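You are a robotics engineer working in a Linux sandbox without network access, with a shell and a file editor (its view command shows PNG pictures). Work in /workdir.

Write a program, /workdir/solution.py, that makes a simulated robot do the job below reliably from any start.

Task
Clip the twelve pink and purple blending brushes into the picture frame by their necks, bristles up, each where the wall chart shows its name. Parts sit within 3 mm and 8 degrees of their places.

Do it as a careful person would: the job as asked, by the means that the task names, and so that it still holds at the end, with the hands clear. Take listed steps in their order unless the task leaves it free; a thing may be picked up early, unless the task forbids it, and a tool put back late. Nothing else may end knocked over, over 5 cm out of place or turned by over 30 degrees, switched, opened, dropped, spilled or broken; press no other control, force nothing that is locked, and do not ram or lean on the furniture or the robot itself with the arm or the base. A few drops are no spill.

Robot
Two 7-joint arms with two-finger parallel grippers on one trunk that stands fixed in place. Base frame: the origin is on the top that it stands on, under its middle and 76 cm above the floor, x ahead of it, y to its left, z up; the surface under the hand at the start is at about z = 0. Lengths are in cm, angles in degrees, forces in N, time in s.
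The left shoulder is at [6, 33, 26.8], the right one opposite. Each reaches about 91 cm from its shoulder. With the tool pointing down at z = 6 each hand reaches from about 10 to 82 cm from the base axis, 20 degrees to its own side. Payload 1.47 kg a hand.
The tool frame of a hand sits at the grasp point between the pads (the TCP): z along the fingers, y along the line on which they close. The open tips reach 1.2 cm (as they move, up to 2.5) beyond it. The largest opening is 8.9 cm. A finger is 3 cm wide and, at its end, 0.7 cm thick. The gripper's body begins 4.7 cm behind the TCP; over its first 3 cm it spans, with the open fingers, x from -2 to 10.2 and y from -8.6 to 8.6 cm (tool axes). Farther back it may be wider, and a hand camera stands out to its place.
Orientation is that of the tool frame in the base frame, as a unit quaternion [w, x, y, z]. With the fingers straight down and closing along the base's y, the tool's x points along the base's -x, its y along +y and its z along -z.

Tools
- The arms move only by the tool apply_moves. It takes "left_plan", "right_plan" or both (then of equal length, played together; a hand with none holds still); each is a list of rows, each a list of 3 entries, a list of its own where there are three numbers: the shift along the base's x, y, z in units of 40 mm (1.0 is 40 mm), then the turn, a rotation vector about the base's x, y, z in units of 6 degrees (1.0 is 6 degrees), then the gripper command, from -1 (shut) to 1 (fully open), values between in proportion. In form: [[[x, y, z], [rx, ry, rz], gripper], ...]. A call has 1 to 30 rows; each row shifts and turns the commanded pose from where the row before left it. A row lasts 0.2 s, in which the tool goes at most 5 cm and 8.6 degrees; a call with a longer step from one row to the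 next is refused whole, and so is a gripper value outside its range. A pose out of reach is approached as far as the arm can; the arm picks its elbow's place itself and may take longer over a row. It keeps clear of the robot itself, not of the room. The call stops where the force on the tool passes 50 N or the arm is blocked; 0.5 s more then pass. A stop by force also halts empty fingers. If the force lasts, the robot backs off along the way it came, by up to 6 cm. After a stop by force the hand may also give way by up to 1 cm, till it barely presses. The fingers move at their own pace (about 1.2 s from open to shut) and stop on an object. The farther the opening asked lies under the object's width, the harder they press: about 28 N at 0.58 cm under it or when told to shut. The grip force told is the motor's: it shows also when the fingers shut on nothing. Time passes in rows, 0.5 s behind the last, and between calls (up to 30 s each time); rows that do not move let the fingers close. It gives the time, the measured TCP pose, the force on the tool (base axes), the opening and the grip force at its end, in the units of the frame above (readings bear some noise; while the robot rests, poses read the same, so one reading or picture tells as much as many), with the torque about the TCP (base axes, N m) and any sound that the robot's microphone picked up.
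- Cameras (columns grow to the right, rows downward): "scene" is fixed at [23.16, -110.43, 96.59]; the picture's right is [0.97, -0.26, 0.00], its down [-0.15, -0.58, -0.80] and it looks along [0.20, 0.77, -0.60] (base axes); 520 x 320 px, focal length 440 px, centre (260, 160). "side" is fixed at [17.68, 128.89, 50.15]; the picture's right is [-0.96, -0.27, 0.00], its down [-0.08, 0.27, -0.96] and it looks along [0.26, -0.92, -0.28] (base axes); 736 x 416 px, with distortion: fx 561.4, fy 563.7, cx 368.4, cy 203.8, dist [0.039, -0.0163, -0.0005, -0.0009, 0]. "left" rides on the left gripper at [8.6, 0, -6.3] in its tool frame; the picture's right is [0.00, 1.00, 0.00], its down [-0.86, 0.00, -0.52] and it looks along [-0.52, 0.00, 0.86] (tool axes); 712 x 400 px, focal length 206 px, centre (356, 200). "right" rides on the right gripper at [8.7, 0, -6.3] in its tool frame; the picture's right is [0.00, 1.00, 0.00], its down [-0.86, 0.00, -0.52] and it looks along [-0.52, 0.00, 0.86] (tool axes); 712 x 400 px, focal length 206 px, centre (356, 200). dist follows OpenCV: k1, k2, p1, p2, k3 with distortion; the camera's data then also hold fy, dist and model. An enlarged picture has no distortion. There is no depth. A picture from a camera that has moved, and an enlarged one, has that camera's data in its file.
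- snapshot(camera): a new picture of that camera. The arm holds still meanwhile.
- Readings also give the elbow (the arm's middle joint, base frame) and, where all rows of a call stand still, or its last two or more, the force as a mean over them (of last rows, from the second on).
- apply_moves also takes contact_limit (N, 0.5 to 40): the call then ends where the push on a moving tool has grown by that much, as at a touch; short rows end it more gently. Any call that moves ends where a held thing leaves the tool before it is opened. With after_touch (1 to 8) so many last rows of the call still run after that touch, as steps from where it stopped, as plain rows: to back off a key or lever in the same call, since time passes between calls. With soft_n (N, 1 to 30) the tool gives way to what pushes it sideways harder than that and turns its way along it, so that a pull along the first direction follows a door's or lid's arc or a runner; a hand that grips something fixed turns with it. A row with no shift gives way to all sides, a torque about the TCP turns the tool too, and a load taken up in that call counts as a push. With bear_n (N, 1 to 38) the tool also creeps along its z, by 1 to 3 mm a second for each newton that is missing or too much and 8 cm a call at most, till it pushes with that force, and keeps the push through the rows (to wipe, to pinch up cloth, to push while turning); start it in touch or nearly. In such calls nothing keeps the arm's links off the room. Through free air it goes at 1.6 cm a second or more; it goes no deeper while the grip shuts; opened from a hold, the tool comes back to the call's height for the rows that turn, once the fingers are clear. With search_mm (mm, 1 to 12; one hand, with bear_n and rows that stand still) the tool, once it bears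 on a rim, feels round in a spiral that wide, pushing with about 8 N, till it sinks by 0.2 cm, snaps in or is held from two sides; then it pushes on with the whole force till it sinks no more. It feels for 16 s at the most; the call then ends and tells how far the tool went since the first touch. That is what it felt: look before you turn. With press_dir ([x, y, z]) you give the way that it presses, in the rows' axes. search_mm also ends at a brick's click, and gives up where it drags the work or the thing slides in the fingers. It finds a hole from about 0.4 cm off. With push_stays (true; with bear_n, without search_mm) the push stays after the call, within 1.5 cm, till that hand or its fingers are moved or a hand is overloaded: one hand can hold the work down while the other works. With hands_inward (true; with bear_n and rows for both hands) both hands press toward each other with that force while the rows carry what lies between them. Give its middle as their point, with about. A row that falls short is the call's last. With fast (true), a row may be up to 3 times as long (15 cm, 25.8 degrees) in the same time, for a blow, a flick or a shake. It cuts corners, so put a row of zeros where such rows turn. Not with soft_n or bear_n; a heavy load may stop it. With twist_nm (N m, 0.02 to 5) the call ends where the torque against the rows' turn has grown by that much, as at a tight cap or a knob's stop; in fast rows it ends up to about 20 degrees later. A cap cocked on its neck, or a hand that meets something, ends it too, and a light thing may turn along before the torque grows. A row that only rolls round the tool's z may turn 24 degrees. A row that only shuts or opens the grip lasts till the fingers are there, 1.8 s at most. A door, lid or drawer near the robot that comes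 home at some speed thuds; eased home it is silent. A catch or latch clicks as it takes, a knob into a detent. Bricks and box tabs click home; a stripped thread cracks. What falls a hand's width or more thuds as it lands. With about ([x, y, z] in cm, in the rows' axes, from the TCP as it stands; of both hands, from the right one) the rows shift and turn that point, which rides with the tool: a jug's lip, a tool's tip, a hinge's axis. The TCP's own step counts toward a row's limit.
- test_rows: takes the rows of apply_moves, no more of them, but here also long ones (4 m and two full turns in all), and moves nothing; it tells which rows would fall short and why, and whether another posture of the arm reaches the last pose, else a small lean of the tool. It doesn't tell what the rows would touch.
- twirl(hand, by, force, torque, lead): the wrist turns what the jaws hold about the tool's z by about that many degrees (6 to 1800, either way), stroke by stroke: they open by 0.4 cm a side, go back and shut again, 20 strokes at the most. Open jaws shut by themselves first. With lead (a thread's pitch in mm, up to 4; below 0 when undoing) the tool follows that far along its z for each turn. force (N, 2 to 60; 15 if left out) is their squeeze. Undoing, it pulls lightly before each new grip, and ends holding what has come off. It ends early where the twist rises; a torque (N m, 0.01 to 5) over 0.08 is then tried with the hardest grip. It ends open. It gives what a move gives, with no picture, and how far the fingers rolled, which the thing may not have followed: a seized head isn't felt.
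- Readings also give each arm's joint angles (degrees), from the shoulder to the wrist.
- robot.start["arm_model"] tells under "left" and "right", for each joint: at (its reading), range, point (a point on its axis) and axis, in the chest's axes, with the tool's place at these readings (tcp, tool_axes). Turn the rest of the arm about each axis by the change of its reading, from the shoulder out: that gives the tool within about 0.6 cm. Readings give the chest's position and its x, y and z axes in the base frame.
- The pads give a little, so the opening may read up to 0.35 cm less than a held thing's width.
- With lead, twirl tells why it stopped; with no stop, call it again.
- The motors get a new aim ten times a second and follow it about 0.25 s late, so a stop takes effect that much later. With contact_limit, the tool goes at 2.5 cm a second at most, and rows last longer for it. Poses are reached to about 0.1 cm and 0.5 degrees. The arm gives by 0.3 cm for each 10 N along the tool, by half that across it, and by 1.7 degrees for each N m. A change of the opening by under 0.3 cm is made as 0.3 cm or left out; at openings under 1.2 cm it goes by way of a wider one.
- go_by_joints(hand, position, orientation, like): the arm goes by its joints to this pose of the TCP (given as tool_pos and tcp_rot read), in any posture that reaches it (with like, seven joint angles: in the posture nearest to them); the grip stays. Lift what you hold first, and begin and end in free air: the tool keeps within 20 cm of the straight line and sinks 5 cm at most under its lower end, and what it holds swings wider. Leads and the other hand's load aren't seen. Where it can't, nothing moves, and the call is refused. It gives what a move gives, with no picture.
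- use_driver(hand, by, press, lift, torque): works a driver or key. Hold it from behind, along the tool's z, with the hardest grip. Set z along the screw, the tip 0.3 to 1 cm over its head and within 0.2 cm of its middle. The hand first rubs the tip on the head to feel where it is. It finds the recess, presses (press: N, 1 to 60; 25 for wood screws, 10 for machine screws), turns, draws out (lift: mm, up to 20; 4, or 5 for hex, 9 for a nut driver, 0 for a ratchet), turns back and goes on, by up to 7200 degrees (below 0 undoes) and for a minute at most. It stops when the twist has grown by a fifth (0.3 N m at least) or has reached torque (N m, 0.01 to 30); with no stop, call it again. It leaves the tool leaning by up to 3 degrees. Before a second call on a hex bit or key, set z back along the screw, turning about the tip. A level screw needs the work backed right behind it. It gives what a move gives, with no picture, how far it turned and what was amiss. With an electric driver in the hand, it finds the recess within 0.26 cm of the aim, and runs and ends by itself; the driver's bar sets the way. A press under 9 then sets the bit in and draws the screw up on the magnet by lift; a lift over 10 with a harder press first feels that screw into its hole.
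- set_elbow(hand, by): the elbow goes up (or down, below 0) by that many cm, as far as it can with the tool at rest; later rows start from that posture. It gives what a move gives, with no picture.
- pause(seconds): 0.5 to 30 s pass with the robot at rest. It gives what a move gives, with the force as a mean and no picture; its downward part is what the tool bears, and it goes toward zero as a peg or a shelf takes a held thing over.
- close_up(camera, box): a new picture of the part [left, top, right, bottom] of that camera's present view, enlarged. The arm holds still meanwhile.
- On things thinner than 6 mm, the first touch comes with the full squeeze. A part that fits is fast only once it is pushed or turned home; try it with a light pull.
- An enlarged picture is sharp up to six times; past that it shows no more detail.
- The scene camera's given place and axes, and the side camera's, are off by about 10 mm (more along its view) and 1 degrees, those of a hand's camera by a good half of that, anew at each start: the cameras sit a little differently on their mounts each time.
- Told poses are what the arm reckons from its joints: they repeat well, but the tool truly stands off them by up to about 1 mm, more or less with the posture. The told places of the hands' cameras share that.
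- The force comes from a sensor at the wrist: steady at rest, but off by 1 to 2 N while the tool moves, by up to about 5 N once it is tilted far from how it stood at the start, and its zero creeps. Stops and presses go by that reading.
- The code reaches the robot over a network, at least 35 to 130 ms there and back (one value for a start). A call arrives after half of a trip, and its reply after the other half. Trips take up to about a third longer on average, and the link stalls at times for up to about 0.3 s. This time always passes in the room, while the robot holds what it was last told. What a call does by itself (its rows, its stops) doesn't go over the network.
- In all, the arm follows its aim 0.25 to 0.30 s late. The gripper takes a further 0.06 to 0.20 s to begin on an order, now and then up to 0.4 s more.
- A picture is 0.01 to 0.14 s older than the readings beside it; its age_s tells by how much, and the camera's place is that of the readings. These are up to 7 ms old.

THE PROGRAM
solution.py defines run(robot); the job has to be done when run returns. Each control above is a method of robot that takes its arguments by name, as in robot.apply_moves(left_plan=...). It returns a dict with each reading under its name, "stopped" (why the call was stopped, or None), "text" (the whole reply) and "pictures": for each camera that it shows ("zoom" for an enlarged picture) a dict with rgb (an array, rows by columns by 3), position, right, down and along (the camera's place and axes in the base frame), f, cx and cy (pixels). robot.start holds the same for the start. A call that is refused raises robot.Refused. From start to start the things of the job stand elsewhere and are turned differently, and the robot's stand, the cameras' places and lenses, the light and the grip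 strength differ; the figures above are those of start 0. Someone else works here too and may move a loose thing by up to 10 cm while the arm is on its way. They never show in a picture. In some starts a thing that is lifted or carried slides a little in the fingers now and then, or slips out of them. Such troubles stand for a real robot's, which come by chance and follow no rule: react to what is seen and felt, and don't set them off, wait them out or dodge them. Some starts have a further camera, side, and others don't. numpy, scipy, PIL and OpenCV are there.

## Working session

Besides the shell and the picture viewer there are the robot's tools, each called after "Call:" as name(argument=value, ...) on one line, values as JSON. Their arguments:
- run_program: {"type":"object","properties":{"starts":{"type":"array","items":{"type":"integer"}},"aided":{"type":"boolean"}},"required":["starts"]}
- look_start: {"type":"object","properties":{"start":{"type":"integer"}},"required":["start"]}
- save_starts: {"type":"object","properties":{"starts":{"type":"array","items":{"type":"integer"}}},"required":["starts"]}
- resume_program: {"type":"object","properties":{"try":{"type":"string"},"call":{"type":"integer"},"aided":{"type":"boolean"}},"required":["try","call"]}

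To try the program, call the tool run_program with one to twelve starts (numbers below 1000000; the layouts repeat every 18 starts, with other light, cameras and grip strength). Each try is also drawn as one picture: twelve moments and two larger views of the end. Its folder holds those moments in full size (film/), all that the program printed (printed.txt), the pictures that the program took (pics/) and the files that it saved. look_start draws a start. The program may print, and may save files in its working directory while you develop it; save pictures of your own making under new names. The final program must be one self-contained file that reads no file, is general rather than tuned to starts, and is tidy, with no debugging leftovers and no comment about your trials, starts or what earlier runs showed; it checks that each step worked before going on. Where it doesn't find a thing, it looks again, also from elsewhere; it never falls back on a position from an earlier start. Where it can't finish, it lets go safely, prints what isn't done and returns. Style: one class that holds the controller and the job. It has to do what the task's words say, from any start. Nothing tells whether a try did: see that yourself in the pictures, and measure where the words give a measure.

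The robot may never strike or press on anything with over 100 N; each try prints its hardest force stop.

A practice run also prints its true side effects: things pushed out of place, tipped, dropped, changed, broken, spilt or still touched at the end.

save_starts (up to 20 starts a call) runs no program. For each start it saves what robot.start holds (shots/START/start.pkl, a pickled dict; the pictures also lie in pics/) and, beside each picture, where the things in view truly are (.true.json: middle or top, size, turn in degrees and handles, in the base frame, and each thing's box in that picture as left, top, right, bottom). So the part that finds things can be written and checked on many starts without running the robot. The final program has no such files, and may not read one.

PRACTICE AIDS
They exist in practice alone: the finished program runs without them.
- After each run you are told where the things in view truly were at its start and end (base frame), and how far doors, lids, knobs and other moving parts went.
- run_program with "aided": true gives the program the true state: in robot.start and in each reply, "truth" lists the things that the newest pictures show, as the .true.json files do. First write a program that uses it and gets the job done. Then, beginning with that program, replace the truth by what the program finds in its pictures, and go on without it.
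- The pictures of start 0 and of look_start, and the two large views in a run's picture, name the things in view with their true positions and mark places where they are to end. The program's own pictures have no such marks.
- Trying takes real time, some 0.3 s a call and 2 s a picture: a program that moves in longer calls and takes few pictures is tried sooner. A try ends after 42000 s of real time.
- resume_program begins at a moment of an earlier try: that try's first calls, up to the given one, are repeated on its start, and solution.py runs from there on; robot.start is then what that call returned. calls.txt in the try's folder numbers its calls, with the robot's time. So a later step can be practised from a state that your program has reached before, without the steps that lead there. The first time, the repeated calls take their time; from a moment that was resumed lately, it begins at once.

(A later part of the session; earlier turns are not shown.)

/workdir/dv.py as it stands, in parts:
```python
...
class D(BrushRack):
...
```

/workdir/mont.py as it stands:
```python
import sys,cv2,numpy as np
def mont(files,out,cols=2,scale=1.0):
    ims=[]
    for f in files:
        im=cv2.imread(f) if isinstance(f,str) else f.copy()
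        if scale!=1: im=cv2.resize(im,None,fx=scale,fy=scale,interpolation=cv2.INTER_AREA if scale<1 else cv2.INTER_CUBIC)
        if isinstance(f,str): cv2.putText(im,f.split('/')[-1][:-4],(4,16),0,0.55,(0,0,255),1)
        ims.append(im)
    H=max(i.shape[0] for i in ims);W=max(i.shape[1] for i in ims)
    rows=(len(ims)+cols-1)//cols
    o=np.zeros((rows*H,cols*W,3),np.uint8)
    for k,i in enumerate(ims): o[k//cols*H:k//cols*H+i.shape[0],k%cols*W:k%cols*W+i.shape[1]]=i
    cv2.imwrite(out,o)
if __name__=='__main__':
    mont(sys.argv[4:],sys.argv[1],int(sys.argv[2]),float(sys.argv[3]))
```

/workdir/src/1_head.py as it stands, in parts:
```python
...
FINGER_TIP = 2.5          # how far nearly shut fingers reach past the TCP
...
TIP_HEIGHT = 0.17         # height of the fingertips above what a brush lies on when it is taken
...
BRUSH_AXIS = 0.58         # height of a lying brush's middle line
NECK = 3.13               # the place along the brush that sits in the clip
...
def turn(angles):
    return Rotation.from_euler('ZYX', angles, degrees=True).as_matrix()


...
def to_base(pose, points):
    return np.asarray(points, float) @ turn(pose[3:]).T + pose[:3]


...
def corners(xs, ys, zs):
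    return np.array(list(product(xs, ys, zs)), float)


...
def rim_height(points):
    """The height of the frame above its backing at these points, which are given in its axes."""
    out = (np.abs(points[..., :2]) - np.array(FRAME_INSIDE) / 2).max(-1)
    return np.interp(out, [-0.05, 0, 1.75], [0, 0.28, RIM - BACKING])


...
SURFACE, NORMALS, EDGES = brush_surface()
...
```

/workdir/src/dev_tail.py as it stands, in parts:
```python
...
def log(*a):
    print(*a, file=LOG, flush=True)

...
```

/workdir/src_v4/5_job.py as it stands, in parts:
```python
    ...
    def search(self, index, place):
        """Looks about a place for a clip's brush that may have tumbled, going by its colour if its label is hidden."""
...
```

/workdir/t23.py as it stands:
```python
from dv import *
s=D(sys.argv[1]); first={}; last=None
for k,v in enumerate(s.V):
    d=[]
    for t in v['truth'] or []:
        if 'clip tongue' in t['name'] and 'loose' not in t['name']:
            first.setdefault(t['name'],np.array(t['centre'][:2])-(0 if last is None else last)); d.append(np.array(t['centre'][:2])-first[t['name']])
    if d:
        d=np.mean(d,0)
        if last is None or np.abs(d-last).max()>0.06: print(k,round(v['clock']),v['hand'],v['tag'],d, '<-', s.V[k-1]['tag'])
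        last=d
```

```bash
cd /workdir; grep -v "SOUND" runs/024_start137/log.txt | sed 's/  */ /g; s/\[ /[/g; s/ \]/]/g' | cut -c1-230 | sed -n 22,110p
```

```text
 true take [29.3 -42.7 1.2 21. 0.] seen-true [-0.03 -0.11 -0. -1.19]
 sight [-0.3 -2.31 3.09 0.43] frame+ [0.24 -0.1] held [-3.55 0.05 -2.03 -179.34 -0.33 -0.06] op 1.85 F [-0.2, -0.3, -0.7] Fh [-4.9, 2.5, 20.3] q [0.43 0.52]
 true [32.3 -9.5 5.2 2. 1.] seen-true [-0.05 -0.12 -0.01 -0.2]
 tip -0.68 F [0.2, -0.2, 0.4] tool [28.94 -7.18 4.13 -179.54 -0.11 -0.] q [18. -1. 31. 154. 1. 26. 47.]
 sight [-0.07 -1.82 0.1 -0.52] frame+ [0.02 -0.02] held [-3.55 0.03 -1.99 -179.38 -1.02 -0.06] op 1.85 F [0.1, 0.0, -0.1] Fh [-4.9, 2.8, 20.4] q [0.59 0.58]
 true [32.5 -9. 2.2 1. 0.] seen-true [-0.02 -0.09 -0. -0.15]
 sight [0.09 -0.02 0.02 -0.47] frame+ [0. 0.04] held [-3.55 0.09 -1.99 -179.67 -1.02 -0.06] op 1.85 F [0.1, -0.3, -0.2] Fh [-5.0, 2.7, 20.3] q [0.42 0.52]
 true [32.6 -7.1 2.1 1. 0.] seen-true [-0. -0.15 0.02 -0.1]
 let go right [32.6 -7.25 1.5 0.9 -0.1 -0.16] [18. 1. 30. 154. 0. 26. 47.]
 sight [0.08 -0.07 -0. -0.76] frame+ [-0.1 0.] held [-3.55 0.09 -1.99 -179.67 -1.02 -0.06] op 2.52 F [-0.2, 0.0, -0.6] Fh [-4.9, 2.7, 20.2] q [0.5 0.79]
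 true [32.6 -7.2 2.1 1. 0.] seen-true [-0.11 -0.08 -0. -0.38]
201s [249] v52 FILL 10 True frame [39.92 -1.1 0.9 -0.12 0. 0.]
 233s v55 take right [27.69 -29.44 0.58 -1.95 0. 0.] (-3.0, 180, 0) op 1.8 q 0.48
 true take [27.8 -29.3 1.2 -2. 0.] seen-true [-0.11 -0.14 0. 0.05]
 ELBOW 236.9 right [65. -97. -67. 175. -68. 98. 62.] [64. -94. -67. 175. -67. 96. 61.]
 sight [-0.17 -2.04 3.08 0.32] frame+ [0.22 -0.56] held [-2.97 0.09 -2.39 179.99 0.34 -0.35] op 1.8 F [-0.2, -0.1, -0.4] Fh [-3.9, 0.9, 19.6] q [0.48 0.44]
 true [47.4 -13.2 5.1 0. 10.] seen-true [0.05 -0.25 0.06 0.2]
 tip -1.5 F [-0.5, -0.6, 0.6] tool [44.7 -11.37 4.09 179.43 0.34 -0.12] q [132. -76. -93. 128. -80. 79. 79.]
 248s v56 TROUBLE something is in the way before the clip
 let go right [45.99 -25. 0.65 0.11 -0.13 -0.] [105. -78. -92. 140. -82. 80. 64.]
 ELBOW 258.4 right [99. -76. -80. 146. -73. 84. 65.] [83. -24. -72. 150. -34. 43. 38.]
 ELBOW 262.1 right [74. -38. -54. 154. -47. 43. 34.] [42. -25. -22. 157. -16. 32. 12.]
 266s v59 examine [45.99 -25.] 14 []
 288s v62 examine [45.9 -24.84] 3 [([45.9, -24.9, 0.3, 1.8, 0.3, 1.7], 0.63)]
 true exam [46. -24.6 1.2 2. 0.] seen-true [-0.11 -0.28 -0.3 -0.22]
293s [432] v64 search(5, [45.99 -25.]) -> B[45.92 -24.78 0.58 1.83 -0. 0.]
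 302s v65 take right [45.95 -24.81 0.58 2.06 0. -0.] (-3.5, 180, 0) op 1.8 q 0.58
 true take [46. -24.7 1.2 3. 0.] seen-true [-0.05 -0.11 -0. -0.94]
 sight [0.06 -2.59 3.07 0.34] frame+ [-0.1 0.02] held [-3.49 0.08 -2.39 -179.52 0.03 0.34] op 1.8 F [0.2, 0.5, -0.1] Fh [-3.6, 1.1, 19.5] q [0.59 0.44]
 true [47.6 -13.8 5.2 0. 10.] seen-true [-0.02 -0.18 -0.02 0.22]
 SLIP 308.1 stopped in row 7 (right hand): the held thing left the tool; the commanded pose is now the measured one [50.62 13.64 4.28 -90.24 -12.5 0.68] [44.06 -11.22 5.38 179.43 0. 0.23]
 308s v66 TROUBLE the brush slipped out of the fingers
 319s v69 examine [47.55 -11.34] 14 [([47.8, -10.7, 1.8, -10.9, -3.1, 103.4], 0.68)]
 338s v72 examine [47.78 -10.74] 3 [([47.8, -10.8, 1.9, -10.8, -2.8, 106.5], 0.65), ([47.7, -7.8, 1.3, -0.9, 0.5, 6.9], 0.55)]
 true exam [47.7 -11.2 2. -11. 101.] seen-true [-0.02 -0.14 -0.33 0.21]
 true exam [47.7 -7.6 2.1 -1. 0.] seen-true [-0.05 -0.3 -0.21 0.07]
338s [504] v72 search(5, [47.55 -11.34]) -> B[47.79 -10.76 1.85 -10.79 -2.8 106.48]
 hold right (0.0, 0, 0) held [-0.04 0. -1.77 0. 0.3 90.] op 0.8
 356s v73 take right [47.79 -10.71 1.85 -10.8 -2.8 90.06] (0.0, 0, 0) op 0.8 q 0.65
 true take [47.7 -11.2 2.1 -9. 92.] seen-true [-0.02 -0.12 -0.25 -1.8]
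 hold left (-4.5, 0, 0) held [4.52 0. -1.73 0. 0.06 0.] op 1.8
383s [539] v73 pass_over(right) -> None
 let go left [46.01 -24.01 0.91 0.11 -0.06 -0.34] [39. 58. 31. 69. -30. 60. -107.]
 STOP 434.9 apply_moves stopped in row 1 (right hand): the force on the tool passed its limit at 50 N (the readings are from after the stop); the commanded pose is now the measured one
 435s v77 take right [46.03 -24.26 0.58 -1.15 0. -0.] (-3.5, 180, 0) op 1.75 q 0.66
 true take [46.1 -24.2 1.2 0. 5.] seen-true [-0.07 -0.06 -0. -1.15]
 sight [-0.15 -1.97 3.11 1.21] frame+ [0.16 -0.52] held [-3.61 0.03 -2.33 -178.93 -0.53 -0.12] op 1.75 F [0.0, 0.3, -0.2] Fh [0.1, -0.8, 1.3] q [0.6 0.41]
 true [47.4 -13.3 5.2 1. 5.] seen-true [-0.01 -0.1 -0.01 0.01]
 SLIP 444.0 stopped in row 16 (right hand): the force on the tool changed by as much as was asked; the commanded pose now lies on the row's line, as far along as the tool got [50.65 13.64 4.3 -90.21 -12.26 0.43] [44.03 -11.21 4.31
 444s v78 TROUBLE the brush slipped out of the fingers
 455s v81 examine [47.62 -11.34] 14 [([43.5, -14.3, 0.7, 0.3, -1.7, 87.0], 0.42)]
 480s v84 examine [47.52 -10.8] 3 [([47.5, -10.8, 1.3, 10.0, -0.1, 1.4], 0.58), ([47.6, -7.6, 1.2, 1.4, 0.4, 5.4], 0.54)]
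 true exam [47.6 -10.7 2.1 10. 4.] seen-true [-0.08 -0.15 -0.21 0.02]
 true exam [47.7 -7.4 2.1 1. 0.] seen-true [-0.05 -0.29 -0.27 0.38]
489s [676] v86 search(5, [47.62 -11.34]) -> B[47.57 -10.78 1.48 10.15 0. 0.]
 516s v88 take right [47.53 -10.61 1.48 9.98 -0. -0.] (-3.0, 180, 0) op 1.85 q 0.75
 true take [47.6 -10.5 2.2 11. 3.] seen-true [-0.07 -0.11 -0.1 -1.02]
 SLIP 516.5 stopped in row 2 (left hand): the force on the tool passed its limit at 50 N (the readings are from after the stop); the commanded pose is now the measured one [50.6 13.66 4.28 -90.53 -12.34 0.38] [44.57 -11.14 4.47 -1
 516s v88 TROUBLE the brush slipped out of the fingers
 527s v91 examine [47.64 -10.59] 14 []
 551s v94 examine [47.53 -10.72] 3 [([47.5, -10.8, 1.3, 12.9, 0.3, 0.0], 0.55), ([47.8, -8.5, 1.3, 15.0, 0.0, 4.1], 0.52)]
 true exam [47.6 -10.5 2.1 13. 0.] seen-true [-0.06 -0.26 -0.22 -0.14]
 true exam [47.9 -8.3 2.1 15. 0.] seen-true [-0.08 -0.25 -0.23 0.01]
561s [774] v96 search(5, [47.64 -10.59]) -> B[47.66 -10.63 1.48 12.38 -0. 0.]
 598s v98 TROUBLE the fingers did not get the brush
 610s v101 examine [47.59 -10.74] 14 []
 635s v104 examine [47.59 -10.66] 3 [([47.6, -10.7, 1.3, 12.9, 0.3, -0.1], 0.58), ([47.9, -8.5, 1.3, 14.8, -0.5, -0.5], 0.53)]
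 true exam [47.7 -10.5 2.1 13. 1.] seen-true [-0.08 -0.22 -0.2 -0.05]
 true exam [48. -8.3 2.1 15. 3.] seen-true [-0.08 -0.21 -0.17 -0.23]
648s [889] v105 search(5, [47.59 -10.74]) -> B[47.63 -10.62 1.48 12.59 -0. 0.]
 684s v107 TROUBLE the fingers did not get the brush
684s [939] v107 FILL 5 False frame [39.79 -1.03 0.9 -0.21 0. 0.]
 ELBOW 691.3 left [-89. -38. 101. 123. 59. 61. 69.] [-109. -16. 127. 126. 35. 46. 84.]
 715s v110 take right [27.23 -38.04 0.58 4.47 -0. 0.] (1.8, 180, 0) op 0.85 q 0.6
 true take [27.2 -38. 1.2 5. 0.] seen-true [0.03 -0.04 -0. -0.53]
 let go right [38.03 -40.9 0.55 -0.23 0.01 -0.12] [7. 3. -20. 154. 3. 23. -15.]
 736s v113 take right [37.96 -40.92 0.58 -0.57 -0. -0.] (-3.5, 180, 0) op 1.88 q 0.7
 true take [38. -40.8 1.2 0. 0.] seen-true [-0.04 -0.12 -0. -0.57]
 sight [-0.54 -2.18 3.02 0.99] frame+ [0.48 -0.42] held [-3.5 0.07 -2.31 -179.77 -0.15 0.11] op 1.88 F [-0.5, 0.4, 0.0] Fh [1.3, -1.3, 8.8] q [0.39 0.46]
 true [31.9 -13. 5.1 0. 7.] seen-true [0.01 -0.17 0.01 -0.67]
 tip -1.5 F [-0.5, 0.7, 1.1] tool [28.96 -10.77 4.11 178.62 0. 0.23] q [25. -5. 20. 160. 4. 26. 43.]
 sight [-0.12 -1.65 0.06 1.58] frame+ [0.04 -0.02] held [-3.49 0.05 -2.22 -178.62 -1.82 0.08] op 1.85 F [-0.4, 0.3, -0.1] Fh [-3.4, 4.4, 22.6] q [0.49 0.61]
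 true [32.3 -12.6 2.2 0. 8.] seen-true [0.08 -0.1 -0.06 -0.08]
 sight [0.03 0.05 0.08 0.71] frame+ [-0.02 0.04] held [-3.49 0.05 -2.22 -178.77 -1.82 0.09] op 1.85 F [-0.4, -0.2, -0.2] Fh [-3.7, 4.0, 22.5] q [0.35 0.57]
 true [32.5 -10.9 2.2 -1. 1.] seen-true [0.06 -0.11 -0.02 0.05]
 let go right [32.56 -11.01 1.56 -0.95 0.02 0.09] [24. -4. 20. 158. 6. 27. 41.]
 sight [-0. 0. -0. 0.11] frame+ [-0.06 0.] held [-3.49 0.05 -2.22 -178.77 -1.82 0.09] op 2.52 F [-0.3, 0.0, -0.2] Fh [1.0, 0.4, 12.7] q [0.46 0.64]
 true [32.5 -10.9 2.1 -1. 0.] seen-true [-0.03 -0.12 -0. -0.55]
757s [1088] v117 FILL 11 True frame [40.24 -1.41 0.9 -0.16 0. 0.]
```

```bash
cd /workdir; grep -v "SOUND" runs/024_start131/log.txt | sed 's/  */ /g; s/\[ /[/g; s/ \]/]/g' | cut -c1-200 | sed -n 30,125p
```

```text
 let go right [37.71 -12.09 1.56 1.19 -0.04 0.34] [20. 1. 16. 154. -1. 25. 37.]
 sight [0.02 -0.02 -0. -0.59] frame+ [-0.02 0.] held [-3.52 0.04 -2.1 -179.39 0.07 0.23] op 2.51 F [0.1, -0.5, 0.6] Fh [-5.0, 1.6, 20.2] q [0.52 0.77]
 true [37.6 -12.1 2.1 1. 0.] seen-true [0.04 -0.06 -0. -0.12]
206s [252] v52 FILL 10 True frame [45.05 -6.08 0.9 -0.03 0. 0.]
 236s v56 take right [32.84 -34.31 0.58 -1.38 0. 0.] (-3.5, 180, 0) op 1.92 q 0.58
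 true take [32.8 -34.3 1.2 -1. 0.] seen-true [0.04 -0.01 0. -0.38]
 sight [-0.14 -2.61 3.18 0.48] frame+ [0.22 0.1] held [-3.47 -0.03 -2.33 -179.37 -0.18 -0.] op 1.92 F [0.6, -0.4, 0.6] Fh [-5.7, 1.6, 21.0] q [0.65 0.27]
 true [52.4 -18.8 5.2 0. 16.] seen-true [0.13 0.05 0.06 0.43]
 tip -1.5 F [0.6, -0.1, 0.8] tool [49.19 -16.35 4.02 179.54 -0.34 0.] q [6. 18. 14. 130. -8. 34. 27.]
 sight [-0.02 -1.73 0.31 0.46] frame+ [-0.02 0.] held [-3.47 -0.04 -2.24 -178.68 -1.88 -0.02] op 1.89 F [0.5, -0.4, 0.6] Fh [-5.5, 1.5, 20.6] q [0.63 0.4]
 true [52.5 -17.8 2.5 1. 15.] seen-true [0.12 -0.07 -0.11 -0.59]
 let go right [52.73 -16.24 1.69 0.18 -0.5 -0.12] [6. 18. 15. 128. -7. 35. 27.]
 258s v59 TROUBLE the clip is not where it was
 268s v62 examine [52.73 -16.24] 14 [([52.6, -17.0, 1.8, 0.9, -1.2, 68.2], 0.59)]
 291s v65 examine [52.63 -17.] 3 [([52.7, -17.0, 2.0, 0.8, -1.0, 80.8], 0.6)]
 true exam [52.6 -17.6 2.1 1. 82.] seen-true [0.08 0.01 -0.04 -0.22]
291s [394] v65 search(5, [52.73 -16.24]) -> B[52.68 -16.98 1.96 0.78 -0.99 80.78]
 hold right (0.0, 0, 0) held [0.02 0. -2. 0. -0.41 90.] op 0.84
 311s v66 take right [52.66 -17.02 1.96 0.69 -0.99 90.11] (0.0, 0, 0) op 0.84 q 0.56
 true take [52.6 -17.6 2. 2. 91.] seen-true [0.07 -0.04 -0.05 -1.31]
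 hold left (-4.5, 0, 0) held [4.42 0. -1.71 0. 0.31 0.] op 1.8
337s [435] v66 pass_over(right) -> None
 let go left [52.6 -18.35 2.72 -0.46 -0.14 0.] [35. 53. 23. 73. -22. 58. -118.]
 398s v70 TROUBLE the fingers did not get the brush
 408s v73 examine [52.42 -18.05] 14 [([52.8, -12.6, 1.4, -0.3, -2.4, 16.4], 0.52)]
 432s v76 examine [52.45 -17.61] 3 [([52.5, -17.6, 1.5, -0.7, 0.5, -9.4], 0.5)]
 true exam [52.4 -17.5 2.1 -1. 8.] seen-true [0.08 -0.03 0.04 0.32]
441s [562] v77 search(5, [52.42 -18.05]) -> B[52.67 -17.58 1.48 -0.13 0. 0.]
 476s v79 TROUBLE the fingers did not get the brush
 488s v82 examine [52.34 -17.68] 14 []
 510s v85 examine [52.44 -17.23] 3 [([52.5, -17.1, 1.2, -3.2, 3.5, -5.8], 0.4)]
 true exam [52.4 -17.1 2.1 -5. 8.] seen-true [0.09 0.06 -0.32 1.77]
520s [670] v86 search(5, [52.34 -17.68]) -> B[52.51 -17.2 1.48 355.96 0. -0.]
 558s v88 TROUBLE the fingers did not get the brush
 570s v91 examine [52.38 -17.23] 14 []
 589s v94 examine [52.46 -16.88] 3 [([52.5, -16.9, 1.5, -7.9, 0.1, -2.5], 0.56)]
 true exam [52.4 -16.7 2.1 -8. 9.] seen-true [0.11 -0.17 0.02 0.07]
599s [774] v95 search(5, [52.38 -17.23]) -> B[52.51 -16.84 1.48 352.01 0. 0.]
 628s v97 take right [52.48 -16.9 1.48 -7.8 -0. -0.] (-4.0, 180, 0) op 1.83 q 0.66
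 true take [52.4 -16.8 2.2 -8. 9.] seen-true [0.08 -0.1 -0.1 0.2]
 sight [-0.24 -1.12 0. -7.59] frame+ [0.24 0.14] held [-3.96 0.05 -2.33 -179.82 0.11 -0.12] op 1.83 F [0.6, 0.0, 1.0] Fh [-6.7, 2.1, 20.6] q [0.46 0.63]
 true [52.4 -16.8 2.2 -8. 9.] seen-true [0.08 -0.16 -0.1 0.38]
 sight [0.02 -0.81 0.04 -3.5] frame+ [0.04 -0.02] held [-3.96 0.2 -2.33 177.73 0.13 -0.13] op 1.89 F [-0.5, -6.9, 1.4] Fh [-5.3, 1.7, 19.8] q [0.39 0.49]
 true [52.7 -16.7 2.2 -4. 11.] seen-true [0.05 -0.18 -0.07 0.47]
 sight [-0.07 0.32 0.06 0.4] frame+ [0.04 -0.04] held [-3.96 0.22 -2.33 177.62 0.13 -0.13] op 1.89 F [0.2, -6.0, 0.5] Fh [-5.4, 1.8, 20.0] q [0.5 0.44]
 true [52.7 -15.9 2.2 0. 10.] seen-true [-0. -0.12 -0.06 0.37]
 sight [-0.06 0.3 0.03 0.35] frame+ [0. -0.02] held [-3.96 0.25 -2.33 177.68 0.13 -0.13] op 1.89 F [-1.8, -3.2, 1.6] Fh [-5.7, 1.8, 20.0] q [0.5 0.49]
 true [52.7 -15.9 2.2 0. 11.] seen-true [0.01 -0.15 -0.06 0.32]
 sight [-0.02 0.21 0.04 0.43] frame+ [0. 0.] held [-3.96 0.23 -2.33 177.76 0.13 -0.13] op 1.89 F [-0.8, 1.1, 0.7] Fh [-5.2, 1.7, 19.7] q [0.48 0.52]
 true [52.7 -16. 2.2 1. 10.] seen-true [0.05 -0.15 -0.06 -0.61]
 sight [0.03 0.17 0.02 0.65] frame+ [0. 0.02] held [-3.96 0.17 -2.33 178.21 0.13 -0.13] op 1.83 F [-1.5, 1.6, 0.7] Fh [-5.2, 1.5, 19.8] q [0.47 0.58]
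 true [52.8 -16. 2.2 1. 11.] seen-true [0. -0.18 -0.07 -0.39]
 sight [0.05 0.15 0.04 0.99] frame+ [0. 0.] held [-3.96 0.11 -2.33 179.01 0.13 -0.13] op 1.83 F [-0.3, 3.6, 1.0] Fh [-5.3, 1.6, 19.8] q [0.47 0.54]
 true [52.8 -16. 2.2 1. 12.] seen-true [0.02 -0.21 -0.06 -0.04]
 let go right [52.82 -16.22 1.52 0.96 0.01 -0.36] [-10. 20. 31. 130. -19. 34. 33.]
 sight [0.08 0.02 0. 1.41] frame+ [-0.06 0.] held [-3.96 0.11 -2.33 179.01 0.13 -0.13] op 2.51 F [0.6, -0.2, 0.7] Fh [-5.0, 1.6, 19.6] q [0.57 0.69]
 true [52.8 -16.3 2.1 1. 0.] seen-true [-0.01 -0.06 0. 0.37]
642s [846] v105 FILL 5 True frame [45.18 -6.1 0.9 -0.03 0. 0.]
 UNCLIP
 649s v106 take right [52.82 -16.29 1.48 1.38 0. 0.] (-3.5, 180, 0) op 1.89 q 0.74
 true take [52.8 -16.3 2.1 1. 0.] seen-true [0.02 0.01 0. 0.38]
 MISS _job right [49.3 -17.6 4. -179.9 0.3 17.8] [49.4 -16.9 4.3 -179. 0.3 17.4] [2. 23. 26. 122. -34. 50. 50.] clock: 651.6 left_tool_pos: [55.62, 8.01, 4.27] left_tcp_rot: [0.082, 0.705, 0.701, -0.0
 SLIP 652.7 stopped in row 2 (right hand): the held thing left the tool; the commanded pose is now the measured one [55.62 8.06 4.23 -90.26 -12.5 0.84] [49.15 -17.66 8.39 -179.85 0.21 17.83]
unclip failed the brush slipped out of the fingers
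 670s v113 examine [52.59 -18.38] 14 [([53.0, -18.3, 1.7, 2.8, -2.2, 50.6], 0.45)]
 691s v116 examine [53. -18.26] 3 [([52.9, -18.3, 1.8, 2.8, 0.5, 32.9], 0.48)]
 true exam [52.9 -18.7 2.2 2. 56.] seen-true [0.01 0.07 0.14 0.81]
691s [924] v116 search(5, [52.59 -18.38]) -> B[52.89 -18.29 1.82 2.81 0.51 32.92]
 709s v117 TROUBLE the fingers did not get the brush
 714s v120 examine [52.9 -18.28] 14 [([52.9, -18.5, 1.8, 2.0, -0.3, 44.5], 0.52)]
 735s v123 examine [52.86 -18.47] 3 [([52.9, -18.5, 1.8, 1.9, -0.2, 46.7], 0.58)]
 true exam [52.8 -18.9 2.2 2. 56.] seen-true [0.09 -0.02 0.07 -0.08]
735s [982] v123 search(5, [52.9 -18.28]) -> B[52.87 -18.47 1.84 1.92 -0.18 46.7]
 hold right (0.0, 0, 0) held [-0.07 0. -2.35 0. -0.3 90.] op 0.96
 752s v124 take right [52.85 -18.27 1.84 1.95 -0.18 89.66] (0.0, 0, 0) op 0.96 q 0.1
 true take [52.8 -18.8 2.2 2. 58.] seen-true [0.07 -0.09 -0.36 -0.05]
 hold left (-4.5, 0, 0) held [4.42 0. -1.69 0. -0.38 0.] op 1.71
779s [1029] v124 pass_over(right) -> None
 let go left [52.6 -18.29 2.35 0.23 0.07 0.12] [36. 54. 22. 72. -21. 59. -119.]
 839s v129 take right [52.51 -17.7 1.48 -2.06 0. -0.] (-3.5, 180, 0) op 1.43 q 0.46
 true take [52.7 -17.4 2.2 -5. 33.] seen-true [-0.19 -0.3 -0.1 2.94]
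 sight [-0.32 -1.2 0. -4.45] frame+ [0.16 0.22] held [-3.46 0.07 -2.73 177.6 -0.12 -0.22] op 1.43 F [-1.1, -2.2, 5.4] Fh [-4.9, 3.2, 21.1] q [0.44 0.46]
 true [52.7 -17.4 2.2 -5. 33.] seen-true [-0.19 -0.37 -0.1 0.53]
 MISS seat right [49.4 -16.9 4.3 -177.6 -0.1 -0.2] [49.4 -17.6 4.3 -178.4 -0.4 0.6] [-6. 19. 26. 130. -15. 35. 29.] clock: 843.0 left_tool_pos: [55.92, 8.08, 4.25] left_tcp_rot: [0.078, 0.703, 0.703, 
 sight [-0.67 -1.05 0.05 -1.58] frame+ [0.72 0.16] held [-3.46 0.06 -2.73 176.8 -0.12 -0.22] op 1.36 F [-1.6, -11.4, 6.5] Fh [-4.4, 3.7, 20.9] q [0.34 0.36]
 true [53. -17.2 2.2 -2. 38.] seen-true [-0.12 -0.41 -0.04 0.41]
 sight [-0.64 -0.92 0.03 -1.74] frame+ [0.6 0.46] held [-3.45 0.13 -2.73 175.73 -0.12 -0.21] op 1.36 F [-2.8, -16.2, 8.4] Fh [-2.7, 8.1, 20.8] q [0.31 0.26]
 true [53.7 -16.5 2.2 -1. 40.] seen-true [-0.19 -0.51 -0.06 -0.75]
 sight [0.12 -0.58 0.1 -1.94] frame+ [-0.12 0.26] held [-3.45 0.17 -2.73 174.03 -0.12 -0.21] op 1.4 F [-4.2, -17.1, 10.2] Fh [-1.2, 11.5, 20.9] q [0.34 0.32]
 true [54.3 -15.9 2.2 -2. 42.] seen-true [-0.15 -0.51 0. 0.04]
 sight [0.11 -0.53 0.14 -2.63] frame+ [0.02 0.1] held [-3.43 0.33 -2.73 171.51 -0.12 -0.2] op 1.49 F [-4.2, -20.7, 13.3] Fh [-1.3, 11.9, 20.8] q [0.34 0.3]
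 true [54.3 -15.8 2.2 -2. 45.] seen-true [-0.14 -0.41 0.05 -0.64]
 sight [0.09 -0.14 0.27 3.66] frame+ [0. 0.24] held [-3.43 0.35 -2.73 175.49 -0.13 -0.18] op 1.55 F [-4.4, -23.2, 16.1] Fh [-1.2, 12.0, 20.9] q [0.4 0.3]
 true [54.4 -15.6 2.1 -3. 50.] seen-true [-0.26 -0.33 0.25 6.64]
 sight [0.13 -0.14 0.25 0.03] frame+ [0.04 0.08] held [-3.42 0.35 -2.73 174.86 -0.14 -0.18] op 1.52 F [-3.0, -24.3, 19.1] Fh [-1.7, 12.6, 20.9] q [0.38 0.32]
 true [54.5 -15.3 2.1 -5. 49.] seen-true [-0.3 -0.36 0.24 5.02]
```

```bash
cd /workdir; head -c 600 runs/024_start137/calls.txt; echo; awk '{ if ($0 ~ /43[0-6]\.[0-9] s|51[2-7]\.[0-9] s/) print }' runs/024_start137/calls.txt | cut -c1-260 | head -30; python t23.py 024_start131 | tail -30
```

```text
1 0.1 s test_rows
2 5.9 s apply_moves
3 6.0 s test_rows
4 8.9 s apply_moves
5 9.0 s snapshot
6 9.2 s close_up
7 9.4 s test_rows
8 16.0 s apply_moves
9 18.0 s apply_moves
10 18.1 s snapshot
11 18.2 s test_rows
12 19.8 s apply_moves
13 19.9 s snapshot
14 20.1 s test_rows
15 21.5 s apply_moves
16 21.6 s snapshot
17 21.7 s test_rows
18 23.7 s apply_moves
19 23.8 s snapshot
20 24.8 s set_elbow
21 24.9 s test_rows
22 28.4 s apply_moves
23 28.5 s snapshot
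24 30.1 s set_elbow
25 30.2 s test_rows
26 35.0 s apply_moves
27 35.2 s snapshot
28 36.6 s test_rows
29 38.9 s apply_moves
30 39.0 s snapshot
31 39
310 431.2 s apply_moves
311 433.4 s apply_moves
312 434.9 s apply_moves
313 436.1 s apply_moves
314 436.3 s test_rows
357 512.2 s apply_moves
358 514.4 s apply_moves
359 515.6 s apply_moves
360 516.5 s apply_moves
195 1262 right examine<examine [ 0.97 -1.47] <- sight<sight
197 1266 right examine<examine [ 0.95 -1.35] <- examine<examine
198 1283 right examine<examine [ 0.97 -1.47] <- examine<examine
200 1288 right examine<examine [ 1.  -1.3] <- examine<examine
201 1296 right look_at<look_around [ 0.95 -1.4 ] <- examine<examine
209 1343 right look_at<look_around [ 0.95 -1.53] <- look_closely<take
213 1393 right examine<examine [ 1.  -1.6] <- look_closely<take
215 1397 right examine<examine [ 1.  -1.5] <- examine<examine
216 1412 right examine<examine [ 1.  -1.6] <- examine<examine
218 1418 right examine<examine [ 1.  -1.5] <- examine<examine
223 1469 right examine<examine [ 1.  -1.6] <- sight<sight
228 1490 right examine<examine [ 1.  -1.5] <- examine<examine
237 1543 right look_at<look_around [ 1.15 -2.  ] <- look_closely<take
240 1567 right examine<examine [ 1.2  -2.07] <- look_closely<take
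242 1570 right examine<examine [ 1.2 -1.9] <- examine<examine
243 1587 right examine<examine [ 1.2  -2.07] <- examine<examine
245 1592 right examine<examine [ 1.2 -1.9] <- examine<examine
246 1603 right look_at<look_around [ 1.2 -2. ] <- examine<examine
253 1658 right look_at<look_around [ 1.23 -2.33] <- look_closely<take
258 1685 right examine<examine [ 1.3 -2.2] <- examine<examine
259 1703 right examine<examine [ 1.27 -2.37] <- examine<examine
261 1708 right examine<examine [ 1.3 -2.2] <- examine<examine
262 1714 right look_at<look_around [ 1.25 -2.3 ] <- examine<examine
265 1757 right examine<examine [ 1.27 -2.4 ] <- look_closely<take
267 1762 right examine<examine [ 1.3 -2.2] <- examine<examine
268 1785 right examine<examine [ 1.27 -2.4 ] <- examine<examine
270 1790 right examine<examine [ 1.3 -2.2] <- examine<examine
271 1798 right look_at<look_around [ 1.25 -2.33] <- examine<examine
280 1858 right look_closely<take [ 1.23 -2.37] <- look_at<find_frame
289 1918 right look_at<look_around [ 1.4  -2.72] <- look_closely<take
```

```bash
cd /workdir; cat > t25.py <<'EOF'
from dv import *
s=D('023_start131'); clip=s.clips[5]; print(s.clips[5], s.clips[4], s.clips[11])
def heights(grip,across,tilts,op=1.88,gp=0,deep=0):
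    corner=turn([180,gp,0])@[1.5*np.sign(gp),0,-FINGER_TIP]
    tool=np.r_[np.array([grip,0,TIP_HEIGHT-BRUSH_AXIS-deep])-corner,180,gp,0]
    o=op/2+0.8
    tips=to_base(tool,corners([-1.5,1.5],[-o,-1,1,o],[-FINGER_TIP-0.05]))-[NECK,0,0]
    body=SURFACE[SURFACE[:,2]<0.3][::2]-[NECK,0,0]
    neck=to_base(clip,[0,across,0]); T=turn(tilts).transpose(0,2,1); out=[]
    for P in (tips,body):
        p=P@T+neck; out.append((rim_height(p)-p[...,2]).max(1)-BRUSH_AXIS)
    return np.array(out)
tilts=corners(np.arange(-14,5,1),np.arange(-3,7,0.5),np.arange(0,-31,-2))
for grip,op in ((-3.5,1.88),(-4.5,1.88),(-5.5,1.86),(-6,1.8),(-1,1.7),(0,1.4)):
  for across in (-1.4,):
    h=heights(grip,across,tilts,op); m=h.max(0)
    for k in m.argsort()[:3]: print(grip,across,tilts[k],h[:,k])
EOF
python t25.py
```

```text
[ 10.68 -10.38   0.    -0.5    0.     0.  ] [10.86 -6.72  0.   -1.    0.    0.  ] [-4.56 -9.86  0.   -1.    0.    0.  ]
-3.5 -1.4 [  0.   2. -12.] [0.11 0.14]
-3.5 -1.4 [  1.    1.5 -14. ] [0.15 0.13]
-3.5 -1.4 [  0.    1.5 -14. ] [0.15 0.13]
-4.5 -1.4 [  0.    1.5 -12. ] [0.13 0.12]
-4.5 -1.4 [  1.    1.5 -14. ] [0.13 0.13]
-4.5 -1.4 [  0.    1.5 -14. ] [0.13 0.13]
-5.5 -1.4 [  0.    1.5 -12. ] [0.1  0.12]
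-5.5 -1.4 [ -1.    1.5 -10. ] [0.11 0.13]
-5.5 -1.4 [  0.   2. -10.] [0.1  0.13]
-6 -1.4 [  0.    1.5 -12. ] [0.08 0.12]
-6 -1.4 [ -1.    1.5 -10. ] [0.08 0.13]
-6 -1.4 [  0.   2. -10.] [0.08 0.13]
-1 -1.4 [  0.    2.5 -12. ] [0.16 0.17]
-1 -1.4 [  2.   2. -14.] [0.17 0.16]
-1 -1.4 [  0.   2. -14.] [0.17 0.16]
0 -1.4 [  0.    2.5 -12. ] [0.16 0.17]
0 -1.4 [  2.   2. -14.] [0.17 0.16]
0 -1.4 [  0.   2. -14.] [0.17 0.16]
```

```bash
cd /workdir; for r in 019_start58 021_start90 023_start131 023_start137 023_start134 023_start127 021_start93 021_start95 021_start101 019_start59; do echo == $r; python - <<EOF
import re
L=open('runs/$r/log.txt').read().split('\n')
for i,l in enumerate(L):
    m=re.search(r' tip (\S+) F .* tool \[\s*(\S+)\s+(\S+)',l)
    if m and 'sight' in L[i+1]:
        s=re.search(r'sight \[([^\]]*)\]',L[i+1]).group(1).split()
        if float(s[2])>0.22 and float(m.group(2))>42:
            for k in L[i:i+6]:
                if 'true' not in k: print(re.sub(r'\s+',' ',k)[:190])
            break
EOF
done
```

```text
== 019_start58
 tip 0.57 F [0.0, 0.3, 0.0] tool [ 49.53 -5.86 4.3 -179.54 -0.23 0.11] q [ 70. 31. -40. 117. 29. 42. 11.]
 sight [ 0.03 -1.86 0.39 -0.09] frame+ [0.04 0. ] held [ -3.57 0.03 -2.11 178.9 0.5 0.15] op 1.84 F [-0.4, 0.4, 0.7] Fh [-6.1, 3.6, 18.0] q [0.69 0.53]
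 STOP 429.8 apply_moves stopped in row 13 (right hand): the force on the tool changed by as much as was asked; the commanded pose now lies on the row's line, as far along as the tool got
 sight [ 0.1 -1.37 0.32 -2.06] frame+ [-0.06 0.04] held [ -3.57 0.1 -2.11 177.91 0.51 0.15] op 1.89 F [0.2, 0.7, 1.6] Fh [-6.1, 3.5, 18.1] q [0.55 0.58]
== 021_start90
 tip 0.25 F [0.7, -0.9, -2.4] tool [ 50.85 -5.62 4.18 -179.66 -0.23 -0. ] q [ 92. 60. -73. 110. 66. 66. -9.]
 sight [ 0.02 -1.71 0.34 0.18] frame+ [ 0.02 -0.04] held [ -3.5 0.01 -2. 179.76 -0.02 0.01] op 1.84 F [-1.1, 0.0, -1.0] Fh [-1.3, 0.3, 18.3] q [0.74 0.55]
 STOP 1266.4 apply_moves stopped in row 13 (right hand): the force on the tool changed by as much as was asked; the commanded pose now lies on the row's line, as far along as the tool got
 sight [ 0.11 -1.37 0.39 -3.48] frame+ [-0.02 0.06] held [ -3.5 0.07 -2. 178.85 -0.01 0.02] op 1.89 F [0.7, -0.3, -0.8] Fh [-1.1, 0.4, 17.9] q [0.51 0.59]
== 023_start131
 tip 0.17 F [0.6, -0.7, 0.6] tool [ 50.3 -15.87 4.33 179.66 0.23 -0. ] q [ 11. 19. 10. 128. -6. 34. 26.]
 sight [ 0.02 -1.73 0.3 0.1 ] frame+ [0. 0.] held [ -3.43 -0.02 -2.15 -179.61 0.17 -0.01] op 1.89 F [0.6, -0.1, 2.5] Fh [-4.8, 2.8, 17.5] q [0.69 0.28]
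 STOP 453.8 apply_moves stopped in row 10 (right hand): the force on the tool changed by as much as was asked; the commanded pose now lies on the row's line, as far along as the tool got
 sight [ 0.01 -1.3 0.18 -2.06] frame+ [-0.02 0.02] held [ -3.43 0.08 -2.16 179.41 0.25 0. ] op 1.89 F [1.6, 1.5, 1.6] Fh [-4.9, 3.0, 17.8] q [0.42 0.5 ]
== 023_start137
 tip -1.99 F [-0.8, 0.0, 0.1] tool [ 46.49 -10.46 4.09 -179.08 -0.12 0.46] q [ 65. 21. -36. 129. 21. 36. 14.]
 sight [-0.01 -1.72 0.32 0.48] frame+ [0. 0.06] held [ -2.93 0.04 -2.03 -179.97 -1.87 0.21] op 1.93 F [-1.0, 0.7, 0.4] Fh [-3.8, 0.6, 17.2] q [0.52 0.49]
 STOP 657.1 apply_moves stopped in row 10 (right hand): the force on the tool changed by as much as was asked; the commanded pose now lies on the row's line, as far along as the tool got
 sight [ 0.17 -1.58 0.38 -4.05] frame+ [-0.02 -0.02] held [ -2.93 0.15 -2.04 178.56 -1.84 0.26] op 1.93 F [-1.4, 0.5, 1.9] Fh [-3.8, 0.7, 17.3] q [0.52 0.58]
== 023_start134
 tip 0.37 F [0.1, 0.1, 0.4] tool [ 50.43 -5.71 4.27 -179.54 -0.11 -0.12] q [ -6. 32. 40. 115. -30. 43. 52.]
 sight [ 0.07 -1.72 0.39 0.21] frame+ [-0.02 0.02] held [ -3.56 0.03 -2.09 179.47 0.27 0.01] op 1.84 F [0.6, 0.4, 0.4] Fh [-6.2, 1.4, 17.4] q [0.64 0.52]
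 sight [ 0.09 -0.97 0.01 -2.57] frame+ [-0.02 0.08] held [ -3.56 0.16 -2.09 177.96 0.29 0. ] op 1.84 F [0.0, -5.8, 2.6] Fh [-5.7, 1.5, 17.3] q [0.45 0.56]
 sight [-0.11 0.28 -0. 0.24] frame+ [ 0.04 -0.08] held [ -3.55 0.19 -2.09 177.67 0.29 0. ] op 1.84 F [1.7, -3.0, -0.1] Fh [-6.1, 1.8, 18.0] q [0.5 0.51]
== 023_start127
 tip -1.12 F [-0.2, 0.4, 0.2] tool [ 50.14 4.51 4.19 -179.08 0.23 0.23] q [ 35. 35. 6. 101. -6. 44. 43.]
 sight [-0. -1.71 0.24 0.45] frame+ [ 0. -0.02] held [ -3.52 0.05 -2.1 179.74 -0.92 -0.12] op 1.84 F [-0.5, 0.4, 0.4] Fh [-6.7, 0.6, 17.6] q [0.64 0.52]
 sight [-0.03 -0.37 0.11 -1.57] frame+ [0.04 0.1 ] held [ -3.52 0.1 -2.1 178.77 -0.93 -0.1 ] op 1.88 F [0.8, -1.3, -0.5] Fh [-5.6, 0.8, 17.1] q [0.39 0.6 ]
 sight [0.02 0.23 0.06 0.25] frame+ [ 0. -0.08] held [ -3.51 0.14 -2.1 178.65 -0.93 -0.1 ] op 1.88 F [-0.5, 0.0, 0.8] Fh [-5.5, 1.0, 16.9] q [0.45 0.58]
== 021_start93
 tip 0.78 F [0.2, 0.7, -0.2] tool [ 49.98 -0.37 4.3 -178.51 0.24 -0.46] q [ 44. 29. -8. 110. 7. 40. 30.]
 sight [-0.07 -1.73 0.27 0.64] frame+ [ 0. -0.02] held [ -3.54 0.04 -2.12 179.38 1.06 -0.46] op 1.84 F [0.4, 0.8, -0.1] Fh [-6.2, 2.0, 17.5] q [0.6 0.52]
 sight [ 0.11 -0.38 0.04 -1.54] frame+ [0. 0.04] held [ -3.54 0.09 -2.12 178.59 1.05 -0.47] op 1.84 F [1.4, -2.8, 1.8] Fh [-5.7, 2.0, 17.1] q [0.45 0.52]
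 sight [-0.11 0.24 0.05 0.69] frame+ [ 0. -0.04] held [ -3.54 0.04 -2.12 178.64 1.05 -0.47] op 1.84 F [-0.9, -0.9, 0.9] Fh [-6.2, 2.1, 17.5] q [0.45 0.6 ]
== 021_start95
 tip 0.35 F [-1.2, -0.1, -0.2] tool [ 49.9 -16.03 4.32 -179.77 0.46 0.34] q [ 40. 19. -19. 128. 10. 34. 14.]
 sight [-0.06 -1.67 0.25 0.4 ] frame+ [ 0.04 -0.02] held [ -3.65 0.03 -2.17 179.95 0.71 0.34] op 1.85 F [-1.4, -0.1, -0.3] Fh [-4.2, 4.5, 17.7] q [0.66 0.49]
 sight [ 0.04 -0.05 0.1 -1.11] frame+ [-0.02 -0.02] held [ -3.65 0.16 -2.17 178.68 0.72 0.32] op 1.85 F [-1.3, -0.3, -0.2] Fh [-4.2, 4.8, 18.1] q [0.45 0.62]
 sight [ 0.05 -0.1 0. -0.88] frame+ [0. 0.02] held [ -3.65 0.16 -2.17 178.68 0.72 0.32] op 2.52 F [-1.4, -0.1, -0.3] Fh [-4.1, 4.8, 18.0] q [0.63 0.76]
== 021_start101
 tip -0.37 F [-0.4, -0.5, 0.5] tool [ 44.72 -10.81 4.18 -179.77 0.57 -0.34] q [133. -80. -91. 128. -83. 83. 80.]
 sight [ 0.02 -1.88 0.35 -0.68] frame+ [-0.04 -0.06] held [ -3.46 0.09 -2.09 179.28 0.3 -0.11] op 1.82 F [-0.1, 0.1, 1.1] Fh [-4.6, 1.9, 17.3] q [0.65 0.52]
 sight [-0.07 -0.04 0.02 -0.14] frame+ [ 0.06 -0.04] held [ -3.45 0.21 -2.09 178.77 0.3 -0.11] op 1.89 F [-0.5, -0.6, 0.2] Fh [-4.6, 1.0, 18.4] q [0.4 0.61]
 sight [-0.03 -0.09 0. -0.07] frame+ [-0.04 0.04] held [ -3.45 0.21 -2.09 178.77 0.3 -0.11] op 2.62 F [-0.3, -0.5, 0.5] Fh [-4.7, 0.9, 18.2] q [0.57 0.73]
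== 019_start59
 tip -0.03 F [-0.6, -0.4, 0.0] tool [ 49.72 -15.92 4.24 -179.66 0.23 -0.11] q [ 62. 23. -41. 128. 26. 37. 3.]
 sight [ 0.06 -1.82 0.31 -0.39] frame+ [-0.02 0.02] held [ -3.51 0. -2.12 178.78 0.61 -0.11] op 1.88 F [-0.2, -0.3, -0.2] Fh [-4.1, 4.1, 18.8] q [0.67 0.51]
 sight [-0.05 -0.04 0.05 -0.28] frame+ [ 0.02 -0.04] held [ -3.51 0.06 -2.12 178.59 0.61 -0.11] op 1.88 F [0.1, -0.4, 0.3] Fh [-4.1, 3.9, 18.4] q [0.44 0.59]
 sight [-0.1 -0.04 0. 0.08] frame+ [0. 0.] held [ -3.51 0.06 -2.12 178.59 0.61 -0.11] op 2.56 F [-0.5, -0.2, -0.5] Fh [-4.0, 3.9, 18.6] q [0.57 0.57]
```

```bash
cd /workdir; python t23.py 024_start131 | head -24; echo; python t23.py 024_start137 | head -30; echo; python t23.py 023_start127 | head -24
```

```text
2 18 right calibrate<prepare [0. 0.] <- read_chart<prepare
73 408 right examine<examine [0. 0.] <- examine<examine
74 428 right examine<examine [ 0.   -0.07] <- examine<examine
76 432 right examine<examine [0. 0.] <- examine<examine
80 484 right examine<examine [ 0.   -0.07] <- look_closely<take
82 488 right examine<examine [0. 0.] <- examine<examine
83 505 right examine<examine [ 0.   -0.07] <- examine<examine
85 510 right examine<examine [0. 0.] <- examine<examine
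99 631 right sight<sight [0.1 0. ] <- sight<sight
107 655 right look_at<look_around [ 0.15 -0.53] <- look_closely<take
111 666 right examine<examine [ 0.2 -0.6] <- look_around<follow
113 670 right examine<examine [ 0.2 -0.4] <- examine<examine
114 685 right examine<examine [ 0.2 -0.6] <- examine<examine
116 691 right examine<examine [ 0.2 -0.4] <- examine<examine
117 696 right look_closely<take [ 0.2 -0.5] <- examine<examine
118 711 right examine<examine [ 0.2  -0.73] <- look_closely<take
120 714 right examine<examine [ 0.2 -0.6] <- examine<examine
121 730 right examine<examine [ 0.2  -0.73] <- examine<examine
123 735 right examine<examine [ 0.2 -0.6] <- examine<examine
124 746 right look_closely<take [ 0.2  -0.68] <- examine<examine
131 843 right sight<sight [ 0.25 -0.47] <- sight<sight
132 846 right sight<sight [ 0.68 -0.05] <- sight<sight
133 850 right sight<sight [1.08 0.3 ] <- sight<sight
137 860 right sight<sight [ 0.9  -0.25] <- sight<sight

15 66 right look_at<find_clips [0. 0.] <- look_at<find_frame
110 709 right look_closely<take [ 0.39 -0.23] <- look_at<find_frame
114 741 right sight<sight [ 0.37 -0.3 ] <- look_closely<take
119 770 right look_at<look_around [ 0.47 -0.47] <- look_closely<take
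142 880 right look_closely<take [ 0.49 -0.53] <- look_at<find_frame

11 43 left calibrate<prepare [0. 0.] <- calibrate<prepare
38 109 left take<take [0.07 0.07] <- look_at<find_frame
43 135 left look_at<look_around [0.13 0.15] <- sight<sight
49 174 left sight<sight [0.1 0.2] <- sight<sight
51 180 left sight<sight [0.1 0.1] <- sight<sight
52 183 left look_at<look_around [0.13 0.17] <- sight<sight
57 211 left sight<sight [0.1  0.13] <- sight<sight
60 238 left take<take [0.23 0.24] <- look_at<find_frame
71 374 left take<take [0.49 0.51] <- look_at<find_frame
86 455 right take<take [0.9 0.7] <- look_at<find_frame
108 594 right sight<sight [0.83 0.63] <- take<take
118 632 left sight<sight [0.92 0.63] <- sight<sight
121 650 right take<take [1.  0.7] <- look_at<find_frame
122 660 right sight<sight [0.94 0.61] <- take<take
127 678 right sight<sight [0.97 0.68] <- sight<sight
128 682 right look_at<look_around [1.03 0.73] <- sight<sight
130 703 right take<take [1.13 0.67] <- look_at<find_frame
153 893 right take<take [1.2  0.67] <- look_at<find_frame
154 902 right sight<sight [1.12 0.65] <- take<take
156 914 right sight<sight [1.26 0.79] <- sight<sight
163 938 left sight<sight [1.13 0.7 ] <- sight<sight
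165 943 left sight<sight [1.28 0.75] <- sight<sight
168 949 left sight<sight [1.15 0.73] <- sight<sight
171 966 right take<take [1.3  0.75] <- look_at<find_frame
```

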